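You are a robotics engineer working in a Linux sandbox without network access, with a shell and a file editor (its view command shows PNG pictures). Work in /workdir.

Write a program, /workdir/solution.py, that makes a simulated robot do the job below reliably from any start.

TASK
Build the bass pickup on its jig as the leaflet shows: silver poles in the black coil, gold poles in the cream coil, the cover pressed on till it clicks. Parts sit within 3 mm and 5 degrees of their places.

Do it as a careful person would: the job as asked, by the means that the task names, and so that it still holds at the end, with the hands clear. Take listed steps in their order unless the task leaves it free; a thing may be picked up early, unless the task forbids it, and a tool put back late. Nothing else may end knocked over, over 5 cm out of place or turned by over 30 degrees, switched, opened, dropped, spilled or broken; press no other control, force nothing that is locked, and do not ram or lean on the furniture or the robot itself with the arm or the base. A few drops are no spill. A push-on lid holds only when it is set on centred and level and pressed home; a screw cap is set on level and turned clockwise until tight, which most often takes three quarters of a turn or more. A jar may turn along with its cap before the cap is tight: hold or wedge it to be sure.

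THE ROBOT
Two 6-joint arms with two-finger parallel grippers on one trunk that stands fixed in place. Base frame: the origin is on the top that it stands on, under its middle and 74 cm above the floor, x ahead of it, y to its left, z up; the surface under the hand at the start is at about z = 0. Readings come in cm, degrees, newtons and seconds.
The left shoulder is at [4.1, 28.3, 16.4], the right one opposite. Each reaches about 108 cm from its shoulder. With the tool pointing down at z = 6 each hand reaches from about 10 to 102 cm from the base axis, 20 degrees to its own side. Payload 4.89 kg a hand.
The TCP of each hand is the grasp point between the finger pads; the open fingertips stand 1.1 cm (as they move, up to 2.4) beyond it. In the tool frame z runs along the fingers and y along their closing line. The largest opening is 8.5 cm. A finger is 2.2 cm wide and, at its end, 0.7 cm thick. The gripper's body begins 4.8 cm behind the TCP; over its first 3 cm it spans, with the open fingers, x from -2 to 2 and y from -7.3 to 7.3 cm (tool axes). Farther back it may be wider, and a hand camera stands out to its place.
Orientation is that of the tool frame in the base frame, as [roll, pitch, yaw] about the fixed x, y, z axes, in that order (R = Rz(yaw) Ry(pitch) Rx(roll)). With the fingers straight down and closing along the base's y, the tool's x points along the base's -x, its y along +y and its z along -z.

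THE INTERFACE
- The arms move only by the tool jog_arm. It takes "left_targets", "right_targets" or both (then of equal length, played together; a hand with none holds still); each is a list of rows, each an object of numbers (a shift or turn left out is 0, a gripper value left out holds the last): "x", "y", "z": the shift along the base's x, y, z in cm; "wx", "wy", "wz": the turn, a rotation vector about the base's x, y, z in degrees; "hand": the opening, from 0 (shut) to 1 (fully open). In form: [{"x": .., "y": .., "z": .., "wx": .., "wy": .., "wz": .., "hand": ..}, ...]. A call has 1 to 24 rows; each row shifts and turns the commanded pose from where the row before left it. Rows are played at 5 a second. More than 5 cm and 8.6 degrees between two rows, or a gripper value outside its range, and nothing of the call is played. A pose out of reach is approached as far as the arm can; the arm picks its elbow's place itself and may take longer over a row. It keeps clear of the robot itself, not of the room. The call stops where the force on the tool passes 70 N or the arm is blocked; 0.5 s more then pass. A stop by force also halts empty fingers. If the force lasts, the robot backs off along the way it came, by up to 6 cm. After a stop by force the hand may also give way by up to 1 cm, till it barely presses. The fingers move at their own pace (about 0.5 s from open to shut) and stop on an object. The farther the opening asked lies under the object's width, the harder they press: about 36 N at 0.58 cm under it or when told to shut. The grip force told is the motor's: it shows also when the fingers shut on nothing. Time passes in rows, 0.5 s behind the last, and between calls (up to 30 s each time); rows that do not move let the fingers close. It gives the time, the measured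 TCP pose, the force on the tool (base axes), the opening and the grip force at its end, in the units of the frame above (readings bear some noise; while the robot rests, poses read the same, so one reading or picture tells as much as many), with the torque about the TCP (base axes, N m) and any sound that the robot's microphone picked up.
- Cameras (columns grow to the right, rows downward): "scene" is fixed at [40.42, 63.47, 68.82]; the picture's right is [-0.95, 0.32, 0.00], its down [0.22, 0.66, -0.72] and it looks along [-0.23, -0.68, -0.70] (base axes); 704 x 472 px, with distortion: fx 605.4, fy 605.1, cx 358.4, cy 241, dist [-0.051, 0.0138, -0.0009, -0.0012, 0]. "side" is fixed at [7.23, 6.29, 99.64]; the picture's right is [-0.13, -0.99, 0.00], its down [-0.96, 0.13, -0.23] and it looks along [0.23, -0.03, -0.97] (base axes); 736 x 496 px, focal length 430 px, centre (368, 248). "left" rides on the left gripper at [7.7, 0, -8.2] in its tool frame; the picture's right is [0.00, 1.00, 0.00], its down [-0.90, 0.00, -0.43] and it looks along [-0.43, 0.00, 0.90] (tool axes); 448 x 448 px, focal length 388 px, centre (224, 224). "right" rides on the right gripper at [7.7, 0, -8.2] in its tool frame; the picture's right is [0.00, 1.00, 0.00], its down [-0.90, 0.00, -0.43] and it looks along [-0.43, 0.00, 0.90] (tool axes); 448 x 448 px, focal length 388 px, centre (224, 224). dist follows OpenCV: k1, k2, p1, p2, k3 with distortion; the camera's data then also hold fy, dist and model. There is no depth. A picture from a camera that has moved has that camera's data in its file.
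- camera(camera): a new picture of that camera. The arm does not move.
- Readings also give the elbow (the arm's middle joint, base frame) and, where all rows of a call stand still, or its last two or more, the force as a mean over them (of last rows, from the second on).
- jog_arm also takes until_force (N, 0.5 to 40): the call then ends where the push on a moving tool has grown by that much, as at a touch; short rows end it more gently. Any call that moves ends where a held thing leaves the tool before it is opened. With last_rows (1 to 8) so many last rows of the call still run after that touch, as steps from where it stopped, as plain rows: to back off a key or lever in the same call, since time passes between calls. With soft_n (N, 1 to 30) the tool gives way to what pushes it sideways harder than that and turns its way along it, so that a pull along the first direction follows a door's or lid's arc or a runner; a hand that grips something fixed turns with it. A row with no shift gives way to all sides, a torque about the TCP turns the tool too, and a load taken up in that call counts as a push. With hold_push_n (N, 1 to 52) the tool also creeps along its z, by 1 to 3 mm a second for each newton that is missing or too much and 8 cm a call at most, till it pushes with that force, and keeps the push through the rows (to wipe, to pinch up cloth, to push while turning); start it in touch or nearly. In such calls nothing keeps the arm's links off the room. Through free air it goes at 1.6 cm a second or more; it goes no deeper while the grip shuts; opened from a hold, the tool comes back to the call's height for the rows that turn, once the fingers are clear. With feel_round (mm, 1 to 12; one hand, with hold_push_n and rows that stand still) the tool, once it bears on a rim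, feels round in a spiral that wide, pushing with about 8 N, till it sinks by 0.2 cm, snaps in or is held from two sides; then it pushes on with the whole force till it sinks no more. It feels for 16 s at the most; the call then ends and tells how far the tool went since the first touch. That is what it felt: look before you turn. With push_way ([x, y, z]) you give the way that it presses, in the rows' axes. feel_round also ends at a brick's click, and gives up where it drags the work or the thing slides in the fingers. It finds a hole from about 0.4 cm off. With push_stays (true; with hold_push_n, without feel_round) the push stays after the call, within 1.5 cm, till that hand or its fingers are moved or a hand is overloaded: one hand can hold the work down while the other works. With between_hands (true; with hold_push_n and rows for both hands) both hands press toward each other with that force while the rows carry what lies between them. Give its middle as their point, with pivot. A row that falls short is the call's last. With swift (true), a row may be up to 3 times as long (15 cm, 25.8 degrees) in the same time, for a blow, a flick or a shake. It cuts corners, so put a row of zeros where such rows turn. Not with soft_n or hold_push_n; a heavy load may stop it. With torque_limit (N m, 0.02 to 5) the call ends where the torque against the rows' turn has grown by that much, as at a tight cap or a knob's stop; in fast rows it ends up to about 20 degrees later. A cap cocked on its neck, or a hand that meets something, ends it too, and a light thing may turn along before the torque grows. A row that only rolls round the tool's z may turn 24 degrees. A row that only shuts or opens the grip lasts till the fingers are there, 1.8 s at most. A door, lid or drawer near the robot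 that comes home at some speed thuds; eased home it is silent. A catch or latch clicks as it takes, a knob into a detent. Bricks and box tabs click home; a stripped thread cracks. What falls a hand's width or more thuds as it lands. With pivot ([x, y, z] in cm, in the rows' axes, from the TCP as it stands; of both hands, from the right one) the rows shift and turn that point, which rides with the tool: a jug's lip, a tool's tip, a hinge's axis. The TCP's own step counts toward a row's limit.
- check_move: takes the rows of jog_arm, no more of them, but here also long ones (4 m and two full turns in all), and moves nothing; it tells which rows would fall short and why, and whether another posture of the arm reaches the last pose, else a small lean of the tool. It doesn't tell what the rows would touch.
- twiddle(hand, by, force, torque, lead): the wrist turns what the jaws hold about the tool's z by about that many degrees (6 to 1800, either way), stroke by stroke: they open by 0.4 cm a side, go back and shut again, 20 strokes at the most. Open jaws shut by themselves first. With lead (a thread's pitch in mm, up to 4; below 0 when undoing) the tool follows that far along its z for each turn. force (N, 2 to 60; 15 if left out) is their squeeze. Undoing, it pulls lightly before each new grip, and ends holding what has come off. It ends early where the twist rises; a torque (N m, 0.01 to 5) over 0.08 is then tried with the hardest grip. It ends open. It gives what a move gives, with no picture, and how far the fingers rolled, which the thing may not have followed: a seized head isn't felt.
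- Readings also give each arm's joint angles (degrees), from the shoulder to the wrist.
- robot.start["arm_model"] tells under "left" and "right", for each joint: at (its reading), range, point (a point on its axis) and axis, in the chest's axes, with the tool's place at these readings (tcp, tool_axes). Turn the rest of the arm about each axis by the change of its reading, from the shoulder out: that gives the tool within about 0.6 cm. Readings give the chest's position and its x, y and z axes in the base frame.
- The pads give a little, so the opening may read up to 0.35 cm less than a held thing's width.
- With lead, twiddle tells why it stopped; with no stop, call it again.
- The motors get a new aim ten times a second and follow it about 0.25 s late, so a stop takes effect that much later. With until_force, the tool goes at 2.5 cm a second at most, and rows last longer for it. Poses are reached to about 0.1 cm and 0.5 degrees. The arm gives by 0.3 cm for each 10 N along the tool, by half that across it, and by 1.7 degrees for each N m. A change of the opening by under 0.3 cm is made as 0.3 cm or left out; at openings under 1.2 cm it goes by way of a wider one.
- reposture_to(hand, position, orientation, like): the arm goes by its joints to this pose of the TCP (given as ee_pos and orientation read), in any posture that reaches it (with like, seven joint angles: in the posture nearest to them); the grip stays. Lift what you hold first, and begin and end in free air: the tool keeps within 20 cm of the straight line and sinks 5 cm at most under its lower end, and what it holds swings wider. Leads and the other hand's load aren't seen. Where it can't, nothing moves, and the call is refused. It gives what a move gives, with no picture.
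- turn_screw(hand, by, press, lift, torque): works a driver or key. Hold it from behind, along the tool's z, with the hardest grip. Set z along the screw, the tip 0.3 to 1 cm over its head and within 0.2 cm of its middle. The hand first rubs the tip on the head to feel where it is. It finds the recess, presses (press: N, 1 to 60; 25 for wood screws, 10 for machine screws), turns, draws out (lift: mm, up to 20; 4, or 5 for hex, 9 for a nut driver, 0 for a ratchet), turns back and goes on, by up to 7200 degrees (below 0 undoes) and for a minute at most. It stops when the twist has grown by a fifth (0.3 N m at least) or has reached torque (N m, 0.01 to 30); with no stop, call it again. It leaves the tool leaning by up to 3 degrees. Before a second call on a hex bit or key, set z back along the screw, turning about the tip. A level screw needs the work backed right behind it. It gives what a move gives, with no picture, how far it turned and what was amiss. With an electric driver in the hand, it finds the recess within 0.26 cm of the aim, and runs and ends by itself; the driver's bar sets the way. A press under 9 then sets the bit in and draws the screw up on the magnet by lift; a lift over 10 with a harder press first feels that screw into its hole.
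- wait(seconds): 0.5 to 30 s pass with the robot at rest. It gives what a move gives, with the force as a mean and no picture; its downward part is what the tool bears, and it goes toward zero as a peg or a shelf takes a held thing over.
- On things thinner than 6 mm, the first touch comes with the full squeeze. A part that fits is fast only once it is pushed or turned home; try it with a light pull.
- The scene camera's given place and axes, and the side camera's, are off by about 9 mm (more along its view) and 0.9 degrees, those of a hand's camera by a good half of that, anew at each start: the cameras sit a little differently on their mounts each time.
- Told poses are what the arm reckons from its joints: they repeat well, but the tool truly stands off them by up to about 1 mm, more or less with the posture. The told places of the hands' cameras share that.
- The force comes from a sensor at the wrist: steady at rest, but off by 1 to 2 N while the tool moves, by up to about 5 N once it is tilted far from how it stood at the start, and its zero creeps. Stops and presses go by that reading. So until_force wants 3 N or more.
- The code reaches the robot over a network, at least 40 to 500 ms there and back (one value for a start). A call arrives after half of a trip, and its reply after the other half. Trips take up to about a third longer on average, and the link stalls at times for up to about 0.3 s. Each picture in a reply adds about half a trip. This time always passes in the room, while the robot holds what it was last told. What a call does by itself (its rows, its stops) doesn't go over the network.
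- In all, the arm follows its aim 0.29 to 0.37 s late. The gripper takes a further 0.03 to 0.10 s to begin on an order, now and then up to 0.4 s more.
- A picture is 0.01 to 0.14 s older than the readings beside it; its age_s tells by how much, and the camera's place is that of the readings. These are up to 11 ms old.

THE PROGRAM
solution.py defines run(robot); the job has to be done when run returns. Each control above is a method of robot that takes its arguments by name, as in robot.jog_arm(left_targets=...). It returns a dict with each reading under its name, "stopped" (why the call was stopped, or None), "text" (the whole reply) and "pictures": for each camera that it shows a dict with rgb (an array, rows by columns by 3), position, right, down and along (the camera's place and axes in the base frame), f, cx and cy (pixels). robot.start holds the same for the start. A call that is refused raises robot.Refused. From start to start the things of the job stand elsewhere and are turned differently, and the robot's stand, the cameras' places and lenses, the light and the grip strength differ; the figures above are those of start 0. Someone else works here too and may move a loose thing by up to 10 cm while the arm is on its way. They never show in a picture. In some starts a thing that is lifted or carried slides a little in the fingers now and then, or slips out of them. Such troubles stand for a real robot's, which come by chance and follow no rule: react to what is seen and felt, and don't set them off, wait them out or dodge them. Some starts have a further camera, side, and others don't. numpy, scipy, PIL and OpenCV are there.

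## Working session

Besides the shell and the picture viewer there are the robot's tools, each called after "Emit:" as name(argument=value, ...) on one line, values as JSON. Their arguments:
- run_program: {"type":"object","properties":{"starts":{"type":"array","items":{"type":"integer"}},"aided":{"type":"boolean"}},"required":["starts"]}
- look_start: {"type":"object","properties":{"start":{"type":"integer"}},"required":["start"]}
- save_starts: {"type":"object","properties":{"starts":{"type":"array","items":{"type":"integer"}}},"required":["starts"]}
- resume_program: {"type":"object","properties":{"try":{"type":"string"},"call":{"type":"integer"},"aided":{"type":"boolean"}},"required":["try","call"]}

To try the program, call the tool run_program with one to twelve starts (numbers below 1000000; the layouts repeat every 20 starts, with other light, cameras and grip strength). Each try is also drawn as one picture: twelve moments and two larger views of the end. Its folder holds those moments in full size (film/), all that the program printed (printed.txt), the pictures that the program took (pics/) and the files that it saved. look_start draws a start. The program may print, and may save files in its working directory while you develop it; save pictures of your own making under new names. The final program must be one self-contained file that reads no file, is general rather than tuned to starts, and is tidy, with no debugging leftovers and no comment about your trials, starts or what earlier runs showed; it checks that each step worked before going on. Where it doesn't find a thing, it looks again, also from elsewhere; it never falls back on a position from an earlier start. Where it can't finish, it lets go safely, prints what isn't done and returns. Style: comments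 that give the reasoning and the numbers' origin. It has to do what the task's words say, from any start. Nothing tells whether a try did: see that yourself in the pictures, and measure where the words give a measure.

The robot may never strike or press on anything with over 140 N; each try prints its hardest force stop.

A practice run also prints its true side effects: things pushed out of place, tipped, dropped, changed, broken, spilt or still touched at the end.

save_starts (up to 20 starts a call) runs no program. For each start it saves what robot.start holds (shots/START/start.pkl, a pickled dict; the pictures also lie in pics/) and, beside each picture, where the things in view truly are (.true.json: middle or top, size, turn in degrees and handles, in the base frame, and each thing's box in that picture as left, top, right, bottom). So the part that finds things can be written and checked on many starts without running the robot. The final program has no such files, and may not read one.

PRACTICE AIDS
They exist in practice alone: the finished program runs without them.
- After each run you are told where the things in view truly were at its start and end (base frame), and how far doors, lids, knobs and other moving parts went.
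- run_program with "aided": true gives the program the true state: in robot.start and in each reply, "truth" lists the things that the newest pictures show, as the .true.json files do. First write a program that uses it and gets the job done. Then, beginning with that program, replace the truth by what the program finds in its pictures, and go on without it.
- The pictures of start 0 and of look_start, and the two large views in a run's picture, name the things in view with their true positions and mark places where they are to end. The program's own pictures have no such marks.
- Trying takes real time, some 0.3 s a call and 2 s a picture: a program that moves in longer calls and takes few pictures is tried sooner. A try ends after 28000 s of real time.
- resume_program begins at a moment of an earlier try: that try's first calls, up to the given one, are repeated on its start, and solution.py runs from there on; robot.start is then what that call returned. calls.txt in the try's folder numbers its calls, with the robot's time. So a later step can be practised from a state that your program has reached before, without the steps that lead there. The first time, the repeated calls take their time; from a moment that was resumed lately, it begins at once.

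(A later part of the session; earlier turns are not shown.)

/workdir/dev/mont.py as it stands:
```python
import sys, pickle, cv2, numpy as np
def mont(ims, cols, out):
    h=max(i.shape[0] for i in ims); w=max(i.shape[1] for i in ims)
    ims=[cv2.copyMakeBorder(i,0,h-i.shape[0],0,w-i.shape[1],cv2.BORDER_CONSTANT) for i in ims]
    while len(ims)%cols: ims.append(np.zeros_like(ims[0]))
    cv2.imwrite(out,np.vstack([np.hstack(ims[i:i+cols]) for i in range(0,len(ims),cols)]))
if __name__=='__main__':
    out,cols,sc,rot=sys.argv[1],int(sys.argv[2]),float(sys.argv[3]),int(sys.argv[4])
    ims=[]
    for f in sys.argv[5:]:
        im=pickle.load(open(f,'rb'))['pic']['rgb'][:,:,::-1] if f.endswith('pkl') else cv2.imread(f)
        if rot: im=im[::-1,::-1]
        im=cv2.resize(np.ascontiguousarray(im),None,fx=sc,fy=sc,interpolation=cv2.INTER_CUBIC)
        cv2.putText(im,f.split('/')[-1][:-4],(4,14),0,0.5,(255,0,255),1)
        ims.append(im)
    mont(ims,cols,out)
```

```bash
cd /workdir; cat src/e_hand.py src/f_bench.py
```

```text
# ---------------------------------------------------------------- the arms

FULL_GAP = 8.5
FINGERS_DOWN = np.diag([-1.0, 1.0, -1.0, 1.0])  # at yaw 0 the camera is on the robot's side
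CAMERA_AT, CAMERA_ALONG = np.array([7.7, 0.0, -8.1]), np.array([-0.43, 0.0, 0.90])


def tool_pose(position, yaw, lean=0.0):
    """Fingers down; a positive lean swings them away from the camera, which then looks flatter."""
    return pose(*position, yaw, -lean) @ FINGERS_DOWN


def viewpoint(target, distance, yaw, lean):
    """The tool's pose from which the camera looks at the target. A lean of -25 looks straight down."""
    turn = tool_pose([0, 0, 0], yaw, lean)
    return tool_pose(np.asarray(target) - carry(turn, CAMERA_AT + distance * CAMERA_ALONG), yaw, lean)


def backed_off(tool, distance):
    return tool @ pose(z=-distance)


def skin(boxes, spacing):
    """Points all over the boxes' faces."""
    points = []
    for solid in boxes:
        axes = [np.linspace(low, high, int((high - low) / spacing) + 2) for low, high in solid.T]
        cloud = np.array(list(itertools.product(*axes)))
        points.append(cloud[((cloud == solid[0]) | (cloud == solid[1])).any(1)])
    return np.vstack(points)


def hand_skin(gap):
    """The hand's outside in the tool frame: fingers, links, body, camera and the block opposite it."""
    fingers = finger_boxes(gap)
    body = [box(3.8, 4.0, -22, -7.8), box(1.8, 1.5, -11, -7.5, (8.4, 0)), box(1.0, 1.5, -11, -7, (-4.3, 0))]
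    return np.vstack([skin(fingers[:4], 0.6), skin(fingers[4:] + body, 2.0)])


class Hand:
    """One arm with its gripper and camera."""

    def __init__(self, robot, side):
        self.robot, self.side = robot, side
        self.outward = 1 if side == "left" else -1
        self.base = np.array(robot.start["arm_model"][side]["point"][0][:2])
        self.lens = Lens()
        self.read(robot.start)
        self.aim = self.tool  # the commanded pose, which rows start from

    def read(self, reply):
        self.reply = reply
        roll, pitch, yaw = reply[self.side + "_orientation"]
        self.tool = pose(*reply[self.side + "_ee_pos"], yaw, pitch, roll)
        self.gap = reply[self.side + "_finger_gap"]
        self.force = np.array(reply[self.side + "_force"])

    def heading(self, tool):
        """Where the arm points. By the arm model, the wrist is 14 cm behind the TCP and 13.5 cm inside the arm's plane."""
        x, y = backed_off(tool, 14)[:2, 3] - self.base
        return np.degrees(np.arctan2(y, x) + self.outward * np.arcsin(min(13.5 / np.hypot(x, y), 1)))

    def twist(self, tool):
        """The last joint's angle for this pose; its range is +-175 degrees."""
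        return wrap(yaw_of(tool @ FINGERS_DOWN) - self.heading(tool))

    def rows(self, path, step=4.0, turn=8.0):
        """(row, pose) pairs from the commanded pose along the path; yaw and lean change evenly."""
        rows, last = [], self.aim
        for goal in path:
            start = last
            yaws = np.array([self.heading(T) + self.twist(T) for T in (start, goal)])
            leans = [step_of(pose(yaw=-yaw) @ T @ FINGERS_DOWN)[3:] for T, yaw in zip((start, goal), yaws)]
            swing = abs(yaws[1] - yaws[0]) + np.degrees(np.linalg.norm(leans[1] - leans[0]))
            n = int(np.ceil(max(np.linalg.norm(goal[:3, 3] - start[:3, 3]) / step, swing / turn) - 1e-3))
            for k in range(1, n + 1):
                mix = np.array([1 - k / n, k / n])
                T = pose(*mix @ [start[:3, 3], goal[:3, 3]], mix @ yaws)
                T = T @ nudge(np.r_[0, 0, 0, mix @ leans]) @ FINGERS_DOWN
                # The robot takes rows to two decimals; following suit keeps the errors from adding up.
                change = np.r_[T[:3, 3] - last[:3, 3], np.degrees(step_of(T @ inv(last))[3:])].round(2)
                T[:3, 3] = last[:3, 3] + change[:3]
                T[:3, :3] = Rotation.from_rotvec(change[3:], degrees=True).as_matrix() @ last[:3, :3]
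                rows.append((dict(zip(("x", "y", "z", "wx", "wy", "wz"), change.tolist())), T))
                last = T
        return rows

    def jog(self, rows, **options):
        """Plays the rows. Returns why the arm stopped early, or None."""
        for first in range(0, len(rows), 24):
            batch = rows[first:first + 24]
            self.read(self.robot.jog_arm(**{self.side + "_targets": [row for row, _ in batch]}, **options))
            self.aim = batch[-1][1]
            if self.reply["stopped"] or np.linalg.norm(self.aim[:3, 3] - self.tool[:3, 3]) > 1.5:
                self.aim = self.tool
                return self.reply["stopped"] or "fell short"
        return None

    def move(self, *path, step=4.0, gap=None, **options):
        # A still row at the end lets the arm settle: a picture is up to 0.14 s older than its pose.
        rows = self.rows(path, step)
        rows.append(({}, rows[-1][1] if rows else self.aim))
        if gap is not None:
            rows[0][0]["hand"] = gap / FULL_GAP
        return self.jog(rows, **options)

    def can_follow(self, path):
        rows = [row for row, _ in self.rows(path, step=15.0, turn=45.0)]
        return not rows or "every row is in reach" in self.robot.check_move(**{self.side + "_targets": rows})["text"]

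    def set_gap(self, gap):
        return self.jog([({"hand": gap / FULL_GAP}, self.aim)])

    def look(self):
        return View(self.robot.camera(camera=self.side)["pictures"][self.side], self.lens, self.tool, self.gap)


# ---------------------------------------------------------------- what is on the bench

class Unfinished(Exception):
    """The job can't go on; the text says why."""


JIG_LEEWAY = np.array([2.0, 2.0, 0.05, 0.003, 0.003, 0.2])  # on the bench, as well as the arm knows that
CLEAR_HEIGHT = 8.5  # of the TCP: shut fingertips then pass 1.3 cm over the finished pickup


class Bench:
    """The two hands, and every thing's place as last seen."""

    def __init__(self, robot):
        self.hands = [Hand(robot, "left"), Hand(robot, "right")]
        self.fixed = [Thing("mast", MAST, np.eye(4))]  # tall things that paths must go round
        self.built = []                                # the jig and the parts on it
        self.loose = []

    @property
    def jig(self):
        return self.built[0]

    def solids(self, near, *left_out):
        return [thing.solid for thing in self.built + self.loose
                if thing not in left_out and apart(thing.pose, near) < 16]

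    def hands_for(self, T):
        """Both hands, the one on that side first."""
        return self.hands if T[1, 3] > 0 else self.hands[::-1]

    # ------------------------------------------------------------ getting about

    def route(self, hand, goal, *onward):
        """A path over everything low and round everything tall that the arm can follow, or None."""
        height = max(hand.aim[2, 3], goal[2, 3], CLEAR_HEIGHT)
        first, last = (raised(T, height - T[2, 3]) for T in (hand.aim, goal))
        # Between x = 21 and 32 the hand can spin freely: its camera stands out by 10 cm.
        free_first, free_last = (pose(x=np.clip(T[0, 3], 21, 32) - T[0, 3]) @ T for T in (first, last))
        points, tall = hand_skin(hand.gap), [thing.solid for thing in self.fixed]
        for path in [first, last, goal], [first, free_first, free_last, last, goal]:
            room = [distance_to(carry(T, points), tall) for _, T in hand.rows(path, turn=20.0)]
            # Leaving or entering a tight place is fine; the way between must be no tighter.
            least = min([2.0] + [distance_to(carry(T, points), tall) - 0.3 for T in (hand.aim, goal)])
            if min(room, default=least) >= least and hand.can_follow([*path, *onward]):
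                return path
        return None

    def make_way_for(self, hand):
        """Parks the other hand, high and well out on its own side."""
        for other in self.hands:
            parking = tool_pose([34, 38 * other.outward, 27], 0)
            if other is not hand and apart(other.aim, parking) > 1:
                other.move(*self.route(other, parking) or [raised(other.aim, 27 - other.aim[2, 3]), parking])

    def go(self, hand, goal, gap=None):
        """Takes the hand there. Returns why it didn't arrive, or None."""
        self.make_way_for(hand)
        path = self.route(hand, goal)
        return hand.move(*path, gap=gap) if path else "no way there"

    def views_from(self, hand, *places):
        return [hand.look() for place in places if not self.go(hand, place, FULL_GAP)]

    # ------------------------------------------------------------ looking

    def calibrate(self, hand, wide_views):
        """Finds the jig, and from views all round it how this hand's camera sits and tints."""
        fits = [fit(JIG, T, wide_views[-1:], LEVEL) for T in proposals(JIG, wide_views[-1:], (5, 45, -20, 25))[:3]]
        fits += [fit(JIG, T, [view], LEVEL) for view in wide_views[:-1]
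                 for T in proposals(JIG, [view], (5, 45, -36, 36))[:1] if max(q for _, q in fits or [(0, 0)]) < 0.6]
        jig, quality = max(fits, key=lambda result: result[1], default=(None, 0))
        if quality < 0.5:
            raise Unfinished("the jig wasn't found")
        jig = pose(*jig[:2, 3], 0, yaw_of(jig))
        views = []
        for distance in 19.5, 23.0:
            # Turning the hand shows a sideways error of the mount, leaning it an error in depth.
            turns = [(90, 15), (0, -15), (-90, 15), (-90, -25), (-175, 0)]
            views += self.views_from(hand, *(viewpoint(carry(jig, 2 * UP), distance, yaw * hand.outward, lean)
                                             for yaw, lean in turns))
            for reach in 24, 16:
                jig, quality = fit(JIG, jig, views, JIG_LEEWAY, reach=reach, lens=hand.lens)
            if quality > 0.8:
                break
        else:
            raise Unfinished(f"the {hand.side} camera's pictures of the jig don't agree")
        jig, _ = fit(JIG, jig, views + wide_views, JIG_LEEWAY, reach=6, lens=hand.lens)
        # Under white light the jig's wood has 1.27 times its green in red and 0.69 in blue.
        hand.lens.balance = np.array([1.27, 1.0, 0.69]) / colour_at(carry(jig, JIG.spots), views + wide_views)
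        # The jig's y is made to point to its lettered side, whose brightness varies the more.
        strips = [carry(jig, grid(np.arange(-3, 3, 0.05), s * np.array([2.8, 3.0, 3.2]), 0.9)) for s in SIGNS]
        busy = [np.mean([view.sample(view.project(strip)[None])[0, :, 1].std() for view in views]) for strip in strips]
        self.built = [Thing("jig", JIG, jig @ pose(yaw=180 * np.argmax(busy)))]

    def wide_views(self, hand, shift=0.0):
        """Four pictures from 32 cm up, 37 cm square, that overlap by half."""
        return self.views_from(hand, *(viewpoint([x + shift, (y + shift) * hand.outward, 0], 32, 0, -22)
                                       for x, y in [(38, 27), (20, 27), (38, 9), (22, 4)]))

    def rear_view(self, hand, shift=0.0):
        """The strip beside the mast, seen from in front."""
        return self.views_from(hand, viewpoint([6, (15 + shift) * hand.outward, 0], 32, -170 * hand.outward, -5))

    def get_ready(self):
        views = []
        for hand in self.hands:
            wide = self.wide_views(hand)
            self.calibrate(hand, wide)
            views += wide + self.rear_view(hand)
        self.fixed += filter(None, [find_leaflet(views, (-6, 60, -40, 40))])
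        self.take_stock(views)

    def survey(self, shift):
        self.take_stock([view for hand in self.hands
                         for view in self.wide_views(hand, shift) + self.rear_view(hand, shift)])

    def take_stock(self, views):
        # The next station's small parts, some much like poles, begin 36 cm to the jig's left.
        y = self.jig.pose[1, 3]
        self.loose = find_things(views, (-6, 56, y - 42, y + 35), self.fixed + self.built)

    def look_round(self, hand, T):
        """Takes stock anew within 14 cm of this place: further than a thing gets moved or rolls."""
        x, y = T[:2, 3]
        yaw, lean = (0, -22) if x > 17 else (-170 * hand.outward, -5)
        views = self.views_from(hand, *(viewpoint([np.clip(x, 6, 40), y + dy, 0], 32, yaw, lean) for dy in (-5, 5)))
        if views:
            self.loose = [thing for thing in self.loose if apart(thing.pose, T) > 12]
            self.loose += find_things(views, around(T, 14), self.fixed + self.built + self.loose)
```

```bash
cd /workdir; cat src/g_job.py dev/debug.py dev/show.py
```

```text
# ---------------------------------------------------------------- the job

class Step:
    """One step of the leaflet.

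    base, seat: the index of the built thing that takes the part, and the part's place on that.
    width, tip: the part is gripped across this width, with the fingertips this high on it.
    mouth, let_go: how far over its seat it can first catch on something, and where it is released.
    """

    def __init__(self, name, base, seat, width, tip, mouth, let_go=0.0):
        self.name, self.base, self.seat = name, base, seat
        self.width, self.tip, self.mouth, self.let_go = width, tip, mouth, let_go


STEPS = [
    # The plate is too thin to pinch off the bench, so it is taken by its two rails.
    Step("plate", 0, pose(z=JIG_TOP), 4.5, 0.28, JIG_PIN_TOP - JIG_TOP),
    Step("magnet", 1, pose(z=PLATE_TOP), 1.2, 0.18, 0.24),
    Step("black coil", 1, pose(y=ROW_Y, z=RAIL_TOP), 2.3, 0.15, PLATE_PIN_TOP - RAIL_TOP),
    # No finger fits between the coils: the second is held by its top, started on its pins and let go.
    Step("cream coil", 1, pose(y=-ROW_Y, z=RAIL_TOP), 2.3, 0.92, 1.3, let_go=0.38),
    # A pole stands on the plate, 1.9 cm under the coil's top, where the fingers must stop.
    *(Step(name, base, pose(x=x, z=PLATE_TOP - RAIL_TOP), 0.95, 1.45, 1.9, let_go=0.55)
      for name, base in (("silver pole", 3), ("gold pole", 4)) for x in HOLES_X),
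    Step("cover", 1, pose(z=PLATE_TOP), 5.38, 1.0, 2.2),
]

LIFT = 6.0     # parts travel this high: the finished pickup is 4.65 cm tall
SPARE = 1.2    # the fingers open this much wider than the part
HELD = np.array([0.5, 0.3, 0.15, 0.02, 0.03, 0.05])
BUILT = np.array([0.3, 0.3, 0.002, 1e-4, 1e-4, 0.02])


def grip_on(step, offset, lean):
    """The tool's pose in the part's frame. Leaning lowers a corner of the 2.2 cm wide fingertip."""
    tip = tool_pose([offset, 0, step.tip + 1.1 * abs(np.sin(np.radians(lean)))], 0, lean)
    return backed_off(tip, tip_reach(step.width))


def plan_grip(bench, step, thing):
    """The hand, the grip and the path to it that leave most room; turns the thing's frame to suit."""
    shape, points = thing.shape, hand_skin(step.width + SPARE)
    low, tall = bench.solids(thing.pose, thing), [other.solid for other in bench.fixed]
    offsets = [0] if shape in (POLE, MAGNET) else [0, 1, -1, 2, -2]
    options = []
    for lean in 0, 12, -12, 24, -24, 34:
        for turn, offset in itertools.product(range(0, 360, 15 if shape is POLE else 180), offsets):
            grip = grip_on(step, offset, lean)
            tool = thing.pose @ pose(yaw=turn) @ grip
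            room = distance_to(carry(tool, points), low)
            # The tall things are known less exactly, and are passed on the way down as well.
            room = min(room, min(distance_to(carry(backed_off(tool, d), points), tall) for d in (0, 3, LIFT)) - 0.5)
            for rank, hand in enumerate(bench.hands_for(tool)):
                twist = abs(hand.twist(tool))
                cost = -min(room, 0.6) + 0.1 * abs(offset) + 0.012 * abs(lean) + 0.15 * rank + twist / 1500
                if room > 0 and twist < 165:
                    options.append((cost, hand, turn, grip, tool))
        if any(cost < -0.3 for cost, *_ in options):
            break
    for _, hand, turn, grip, tool in sorted(options, key=lambda option: option[0])[:25]:
        path = bench.route(hand, backed_off(tool, LIFT), tool)
        if path:
            thing.pose = thing.pose @ pose(yaw=turn)
            return hand, grip, path
    return None


def choose(bench, name):
    """The loose thing to try next. From afar a pole's colour can deceive, so any may be worth a close look."""
    for shift in 0.0, 4.0, None:
        named = [thing for thing in bench.loose if thing.name == name]
        doubtful = [thing for thing in bench.loose if thing.shape is POLE and not thing.seen_close and "pole" in name]
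        if named or doubtful:
            return (named + doubtful)[0]
        if shift is not None:
            bench.survey(shift)
    raise Unfinished(f"no {name} was found")


def see_close(bench, hand, thing):
    """Measures a loose thing from just above. False if it isn't there."""
    views, solids = [hand.look()], bench.solids(thing.pose, thing)
    leeway = FLAT if thing.shape is POLE else FREE if thing.shape is PLATE else LEVEL
    T, quality = fit(thing.shape, thing.pose, views, leeway, solids, reach=10)
    name = "plate" if thing.shape is PLATE else name_by_colour(thing.shape, T, views, solids)
    note("close", thing.name, name, round(quality, 2), step_of(inv(thing.pose) @ T))
    if quality < 0.6 or not name:
        return False
    thing.name, thing.pose, thing.seen_close = name, T, True
    return True


def pick(bench, step):
    """Lifts a part for this step. Returns the hand and the thing, or None where that failed."""
    thing = choose(bench, step.name)
    plan = plan_grip(bench, step, thing)
    if not plan:
        raise Unfinished(f"the {thing.name} can't be reached")
    hand, grip, path = plan
    bench.make_way_for(hand)
    expected = thing.pose
    if hand.move(*path, gap=step.width + SPARE) or not see_close(bench, hand, thing):
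        bench.look_round(hand, expected)
        return None
    if thing.name != step.name or apart(thing.pose, expected) > 0.8:
        return None
    tool = thing.pose @ grip
    hand.move(backed_off(tool, 2.5))
    blocked = hand.move(tool, step=0.3, until_force=5)
    note("down", blocked, step_of(inv(tool) @ hand.tool))
    if not blocked:
        hand.set_gap(0)
        note("gap", hand.gap)
        # The pads give by up to 0.35 cm.
        if -0.4 < hand.gap - step.width < 0.2:
            held = inv(hand.tool) @ thing.pose
            hand.move(backed_off(tool, 1.0), backed_off(tool, LIFT), step=1.5)
            bench.loose.remove(thing)
            return hand, thing, held
    hand.set_gap(step.width + SPARE)
    hand.move(backed_off(tool, LIFT))
    bench.look_round(hand, expected)
    return None


def see_seat(bench, step, view, *others):
    """The seat's pose in this picture: the jig gives the height, the part that bears the seat the rest."""
    solids = [thing.solid for thing in bench.built[1:] + list(others)]
    jig, quality = fit(JIG, bench.jig.pose, [view], JIG_LEEWAY, solids, reach=6)
    note("jig", round(quality, 2), step_of(inv(bench.jig.pose) @ jig))
    if quality > 0.6:
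        shift = jig @ inv(bench.jig.pose)
        for thing in bench.built:
            thing.pose = shift @ thing.pose
    base = bench.built[step.base]
    if step.base:
        solids = [thing.solid for thing in bench.built[1:] + list(others) if thing is not base]
        T, quality = fit(base.shape, base.pose, [view], BUILT, solids, reach=4)
        note("base", round(quality, 2), step_of(inv(base.pose) @ T))
        if quality > 0.6:
            base.pose = T
    return base.pose @ step.seat


def place(bench, step, hand, thing, held):
    """Carries the part over its seat, lines it up there by sight and sets it in."""
    seat = bench.built[step.base].pose @ step.seat
    turn = min((pose(), pose(yaw=180)), key=lambda T: abs(hand.twist(seat @ T @ inv(held))))
    hover = step.mouth + 0.45
    tool = raised(seat @ turn @ inv(held), hover)
    hand.move(*bench.route(hand, raised(tool, max(0, LIFT - seat[2, 3] - hover))), tool)
    for attempt in range(3):
        for _ in range(3):
            view = hand.look()
            leeway = HELD * [1, 1, 0.1, 1, 1, 0.01] if thing.shape is POLE else HELD
            thing.pose, quality = fit(thing.shape, hand.tool @ held, [view], leeway, reach=10)
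            note("held", round(quality, 2), step_of(inv(hand.tool @ held) @ thing.pose))
            held = inv(hand.tool) @ thing.pose
            seat = see_seat(bench, step, view, thing)
            home = seat @ turn @ inv(held)
            error = step_of(inv(raised(seat @ turn, hover)) @ thing.pose)
            note("error", error, "aim", step_of(inv(hand.aim) @ hand.tool))
            if np.linalg.norm(error[:2]) < 0.15 and np.linalg.norm(error[3:]) < 0.03:
                break
            hand.move(raised(home, hover))
        hand.move(raised(home, step.mouth + 0.2))
        note("over", step_of(inv(hand.tool) @ raised(home, step.mouth + 0.2)))
        stopped = hand.move(raised(home, step.let_go - (0.0 if thing.shape is POLE else 0.3)), step=0.15, until_force=5)
        left = hand.tool[2, 3] - home[2, 3]
        note("set", stopped, round(left, 2), hand.force)
        if thing.shape is COVER and left < 0.6:
            stopped = hand.move(raised(home, -1.2), step=0.15, until_force=30)
            note("press", stopped, round(hand.tool[2, 3] - home[2, 3], 2), hand.force, hand.reply["text"][-400:])
            hand.move(raised(home, 0.1))
            break
        if left < step.let_go + 0.17:
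            break
        hand.move(raised(home, hover))
    hand.set_gap(step.width + 0.55)
    hand.move(backed_off(hand.aim, 1.5), backed_off(hand.aim, 4.5), step=1.5)
    hand.set_gap(FULL_GAP)
    view = hand.look()
    thing.pose = seat
    seat = see_seat(bench, step, view, thing)
    solids = [other.solid for other in bench.built]
    leeway = np.array([0.02, 0.02, 1.0, 1e-4, 1e-4, 1e-4]) if thing.shape is POLE else FREE
    T, quality = fit(thing.shape, seat, [view], leeway, solids, reach=10)
    note("placed", thing.name, round(quality, 2), step_of(inv(seat) @ T))
    thing.pose, _ = fit(thing.shape, seat, [view], BUILT, solids, reach=4)
    bench.built.append(thing)


def run(robot):
    bench = Bench(robot)
    bench.get_ready()
    note([(t.name, t.pose[:3, 3].round(1).tolist()) for t in bench.loose])
    for step in STEPS:
        note("=====", step.name)
        for _ in range(6):
            picked = pick(bench, step)
            if picked:
                place(bench, step, *picked)
                break
        else:
            raise Unfinished(step.name)
    bench.make_way_for(None)


# ======================= development only
import pickle, time
_log = open("notes.txt", "w")
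_shots = []
def note(*a):
    out = []
    for x in a:
        if isinstance(x, np.ndarray) and x.shape == (6,):
            x = "[%.2f %.2f %.2f | %.1f %.1f %.1f]" % (*x[:3], *np.degrees(x[3:]))
        out.append(str(x))
    print("#%d" % (len(_shots) - 1), *out, file=_log, flush=True)
_look = Hand.look
def _look2(self):
    r = self.robot.camera(camera=self.side)
    v = View(r["pictures"][self.side], self.lens, self.tool, self.gap)
    v.number = len(_shots)
    _shots.append(dict(side=self.side, pic=r["pictures"][self.side], tool=self.tool, gap=self.gap, truth=r.get("truth"), lens=self.lens, fits=[]))
    return v
Hand.look = _look2
_fit = fit
def fit(shape, guess, views, leeway, solids=(), reach=10, lens=None):
    T, q = _fit(shape, guess, views, leeway, solids, reach, lens)
    if len(views) == 1:
        name = [k for k, s in globals().items() if s is shape][0]
        _shots[views[0].number]["fits"].append(dict(shape=name, guess=guess, T=T, q=q, leeway=leeway, solids=list(solids)))
    return T, q
_run = run
def run(robot):
    try:
        _run(robot)
    finally:
        for s in _shots:
            s["lens"] = (s["lens"].mount, s["lens"].balance)
        pickle.dump(_shots, open("shots.pkl", "wb"))
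        print("pictures", len(_shots), "cpu", round(time.process_time()))

_calls = open("moves.txt", "w")
_jog = Hand.jog
def _jog2(self, rows, **o):
    want = rows[-1][1]
    r = _jog(self, rows, **o)
    d = self.tool[:3, 3] - want[:3, 3]
    print("#%d t%.1f" % (len(_shots) - 1, self.reply["t"]), self.side[0], len(rows), o, "at", self.tool[:3, 3].round(2), "yaw %.0f tw %.0f/%.0f" % (yaw_of(self.tool @ FINGERS_DOWN), self.twist(self.tool), self.reply[self.side + "_joint angles"][6]), "off", d.round(2), np.degrees(step_of(self.tool @ inv(want))[3:]).round(1), "gap", self.gap, "F", self.force, r and r[:200], [l for l in self.reply["text"].split("\n") if any(k in l for k in ("sound", "click", "short", "thud", "heard"))], file=_calls, flush=True)
    return r
Hand.jog = _jog2
def _can(self, path):
    rows = [row for row, _ in self.rows(path, step=15.0, turn=45.0)]
    if not rows: return True
    t = self.robot.check_move(**{self.side + "_targets": rows})["text"]
    ok = "every row is in reach" in t
    if not ok: print("CHECK", self.side, len(rows), path[-1][:3, 3].round(1), "yaw %.0f tilt %.0f tw %.0f" % (yaw_of(path[-1] @ FINGERS_DOWN), tilt_of(path[-1] @ FINGERS_DOWN), self.twist(path[-1])), t[:500].replace("\n", " "), file=_calls, flush=True)
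    return ok
Hand.can_follow = _can
# usage: show.py run out cols scale idx[:x,y,half] ...   draws the last fit of each shape
import sys, pickle, numpy as np, cv2
sys.path.insert(0,'/workdir/dev')
import sol
from sol import *
from mont import mont
def views_of(run):
    S=pickle.load(open(f'/workdir/runs/{run}/shots.pkl','rb'))
    for s in S:
        l=Lens(); l.mount,l.balance=s['lens']; s['view']=View(s['pic'],l,s['tool'],s['gap'])
    return S
def overlay(s, fits, sc=1.0, crop=None, draw=True):
    v=s['view']; im=np.ascontiguousarray(s['pic']['rgb'][:,:,::-1])
    off=np.zeros(2); size=int(448*sc)
    if crop is not None:
        off=np.array(crop[:2])-crop[2]; sc=size/(2*crop[2])
    M=np.array([[sc,0,-off[0]*sc],[0,sc,-off[1]*sc]])
    im=cv2.warpAffine(im,M,(size,size),flags=cv2.INTER_CUBIC)
    im=(255*(im/255.)**0.75).astype(np.uint8)
    for f in fits if draw else []:
        pts,n,o,found=find_edges(v,getattr(sol,f['shape']),f['T'],f['solids'],2)
        if not len(pts): continue
        for p,ok in zip((v.project(carry(f['T'],pts))-off)*sc,found&(abs(o)<1)):
            cv2.circle(im,tuple(np.round(p*16).astype(int).tolist()),18,(255,255,0) if ok else (255,0,255),-1,cv2.LINE_AA,4)
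    return np.ascontiguousarray(im[::-1,::-1])
if __name__=='__main__':
    run,out,cols,sc=sys.argv[1],sys.argv[2],int(sys.argv[3]),float(sys.argv[4])
    S=views_of(run); ims=[]
    for a in sys.argv[5:]:
        draw=not a.endswith('n'); a=a.rstrip('n')
        i,*c=a.split(':'); s=S[int(i)]
        fits=list({f['shape']:f for f in s['fits']}.values())
        crop=None
        if c and ',' in c[0]: crop=[float(x) for x in c[0].split(',')]
        elif c:
            f=s['fits'][int(c[1]) if len(c)>1 else 0]
            crop=[*s['view'].project(carry(f['T'],[0,0,.6])),float(c[0])]
        im=overlay(s,fits,sc,crop,draw)
        cv2.putText(im,i+' '+' '.join('%s %.2f'%(f['shape'][:3],f['q']) for f in fits),(4,14),0,0.5,(255,255,255),1)
        ims.append(im)
    mont(ims,cols,out)
```

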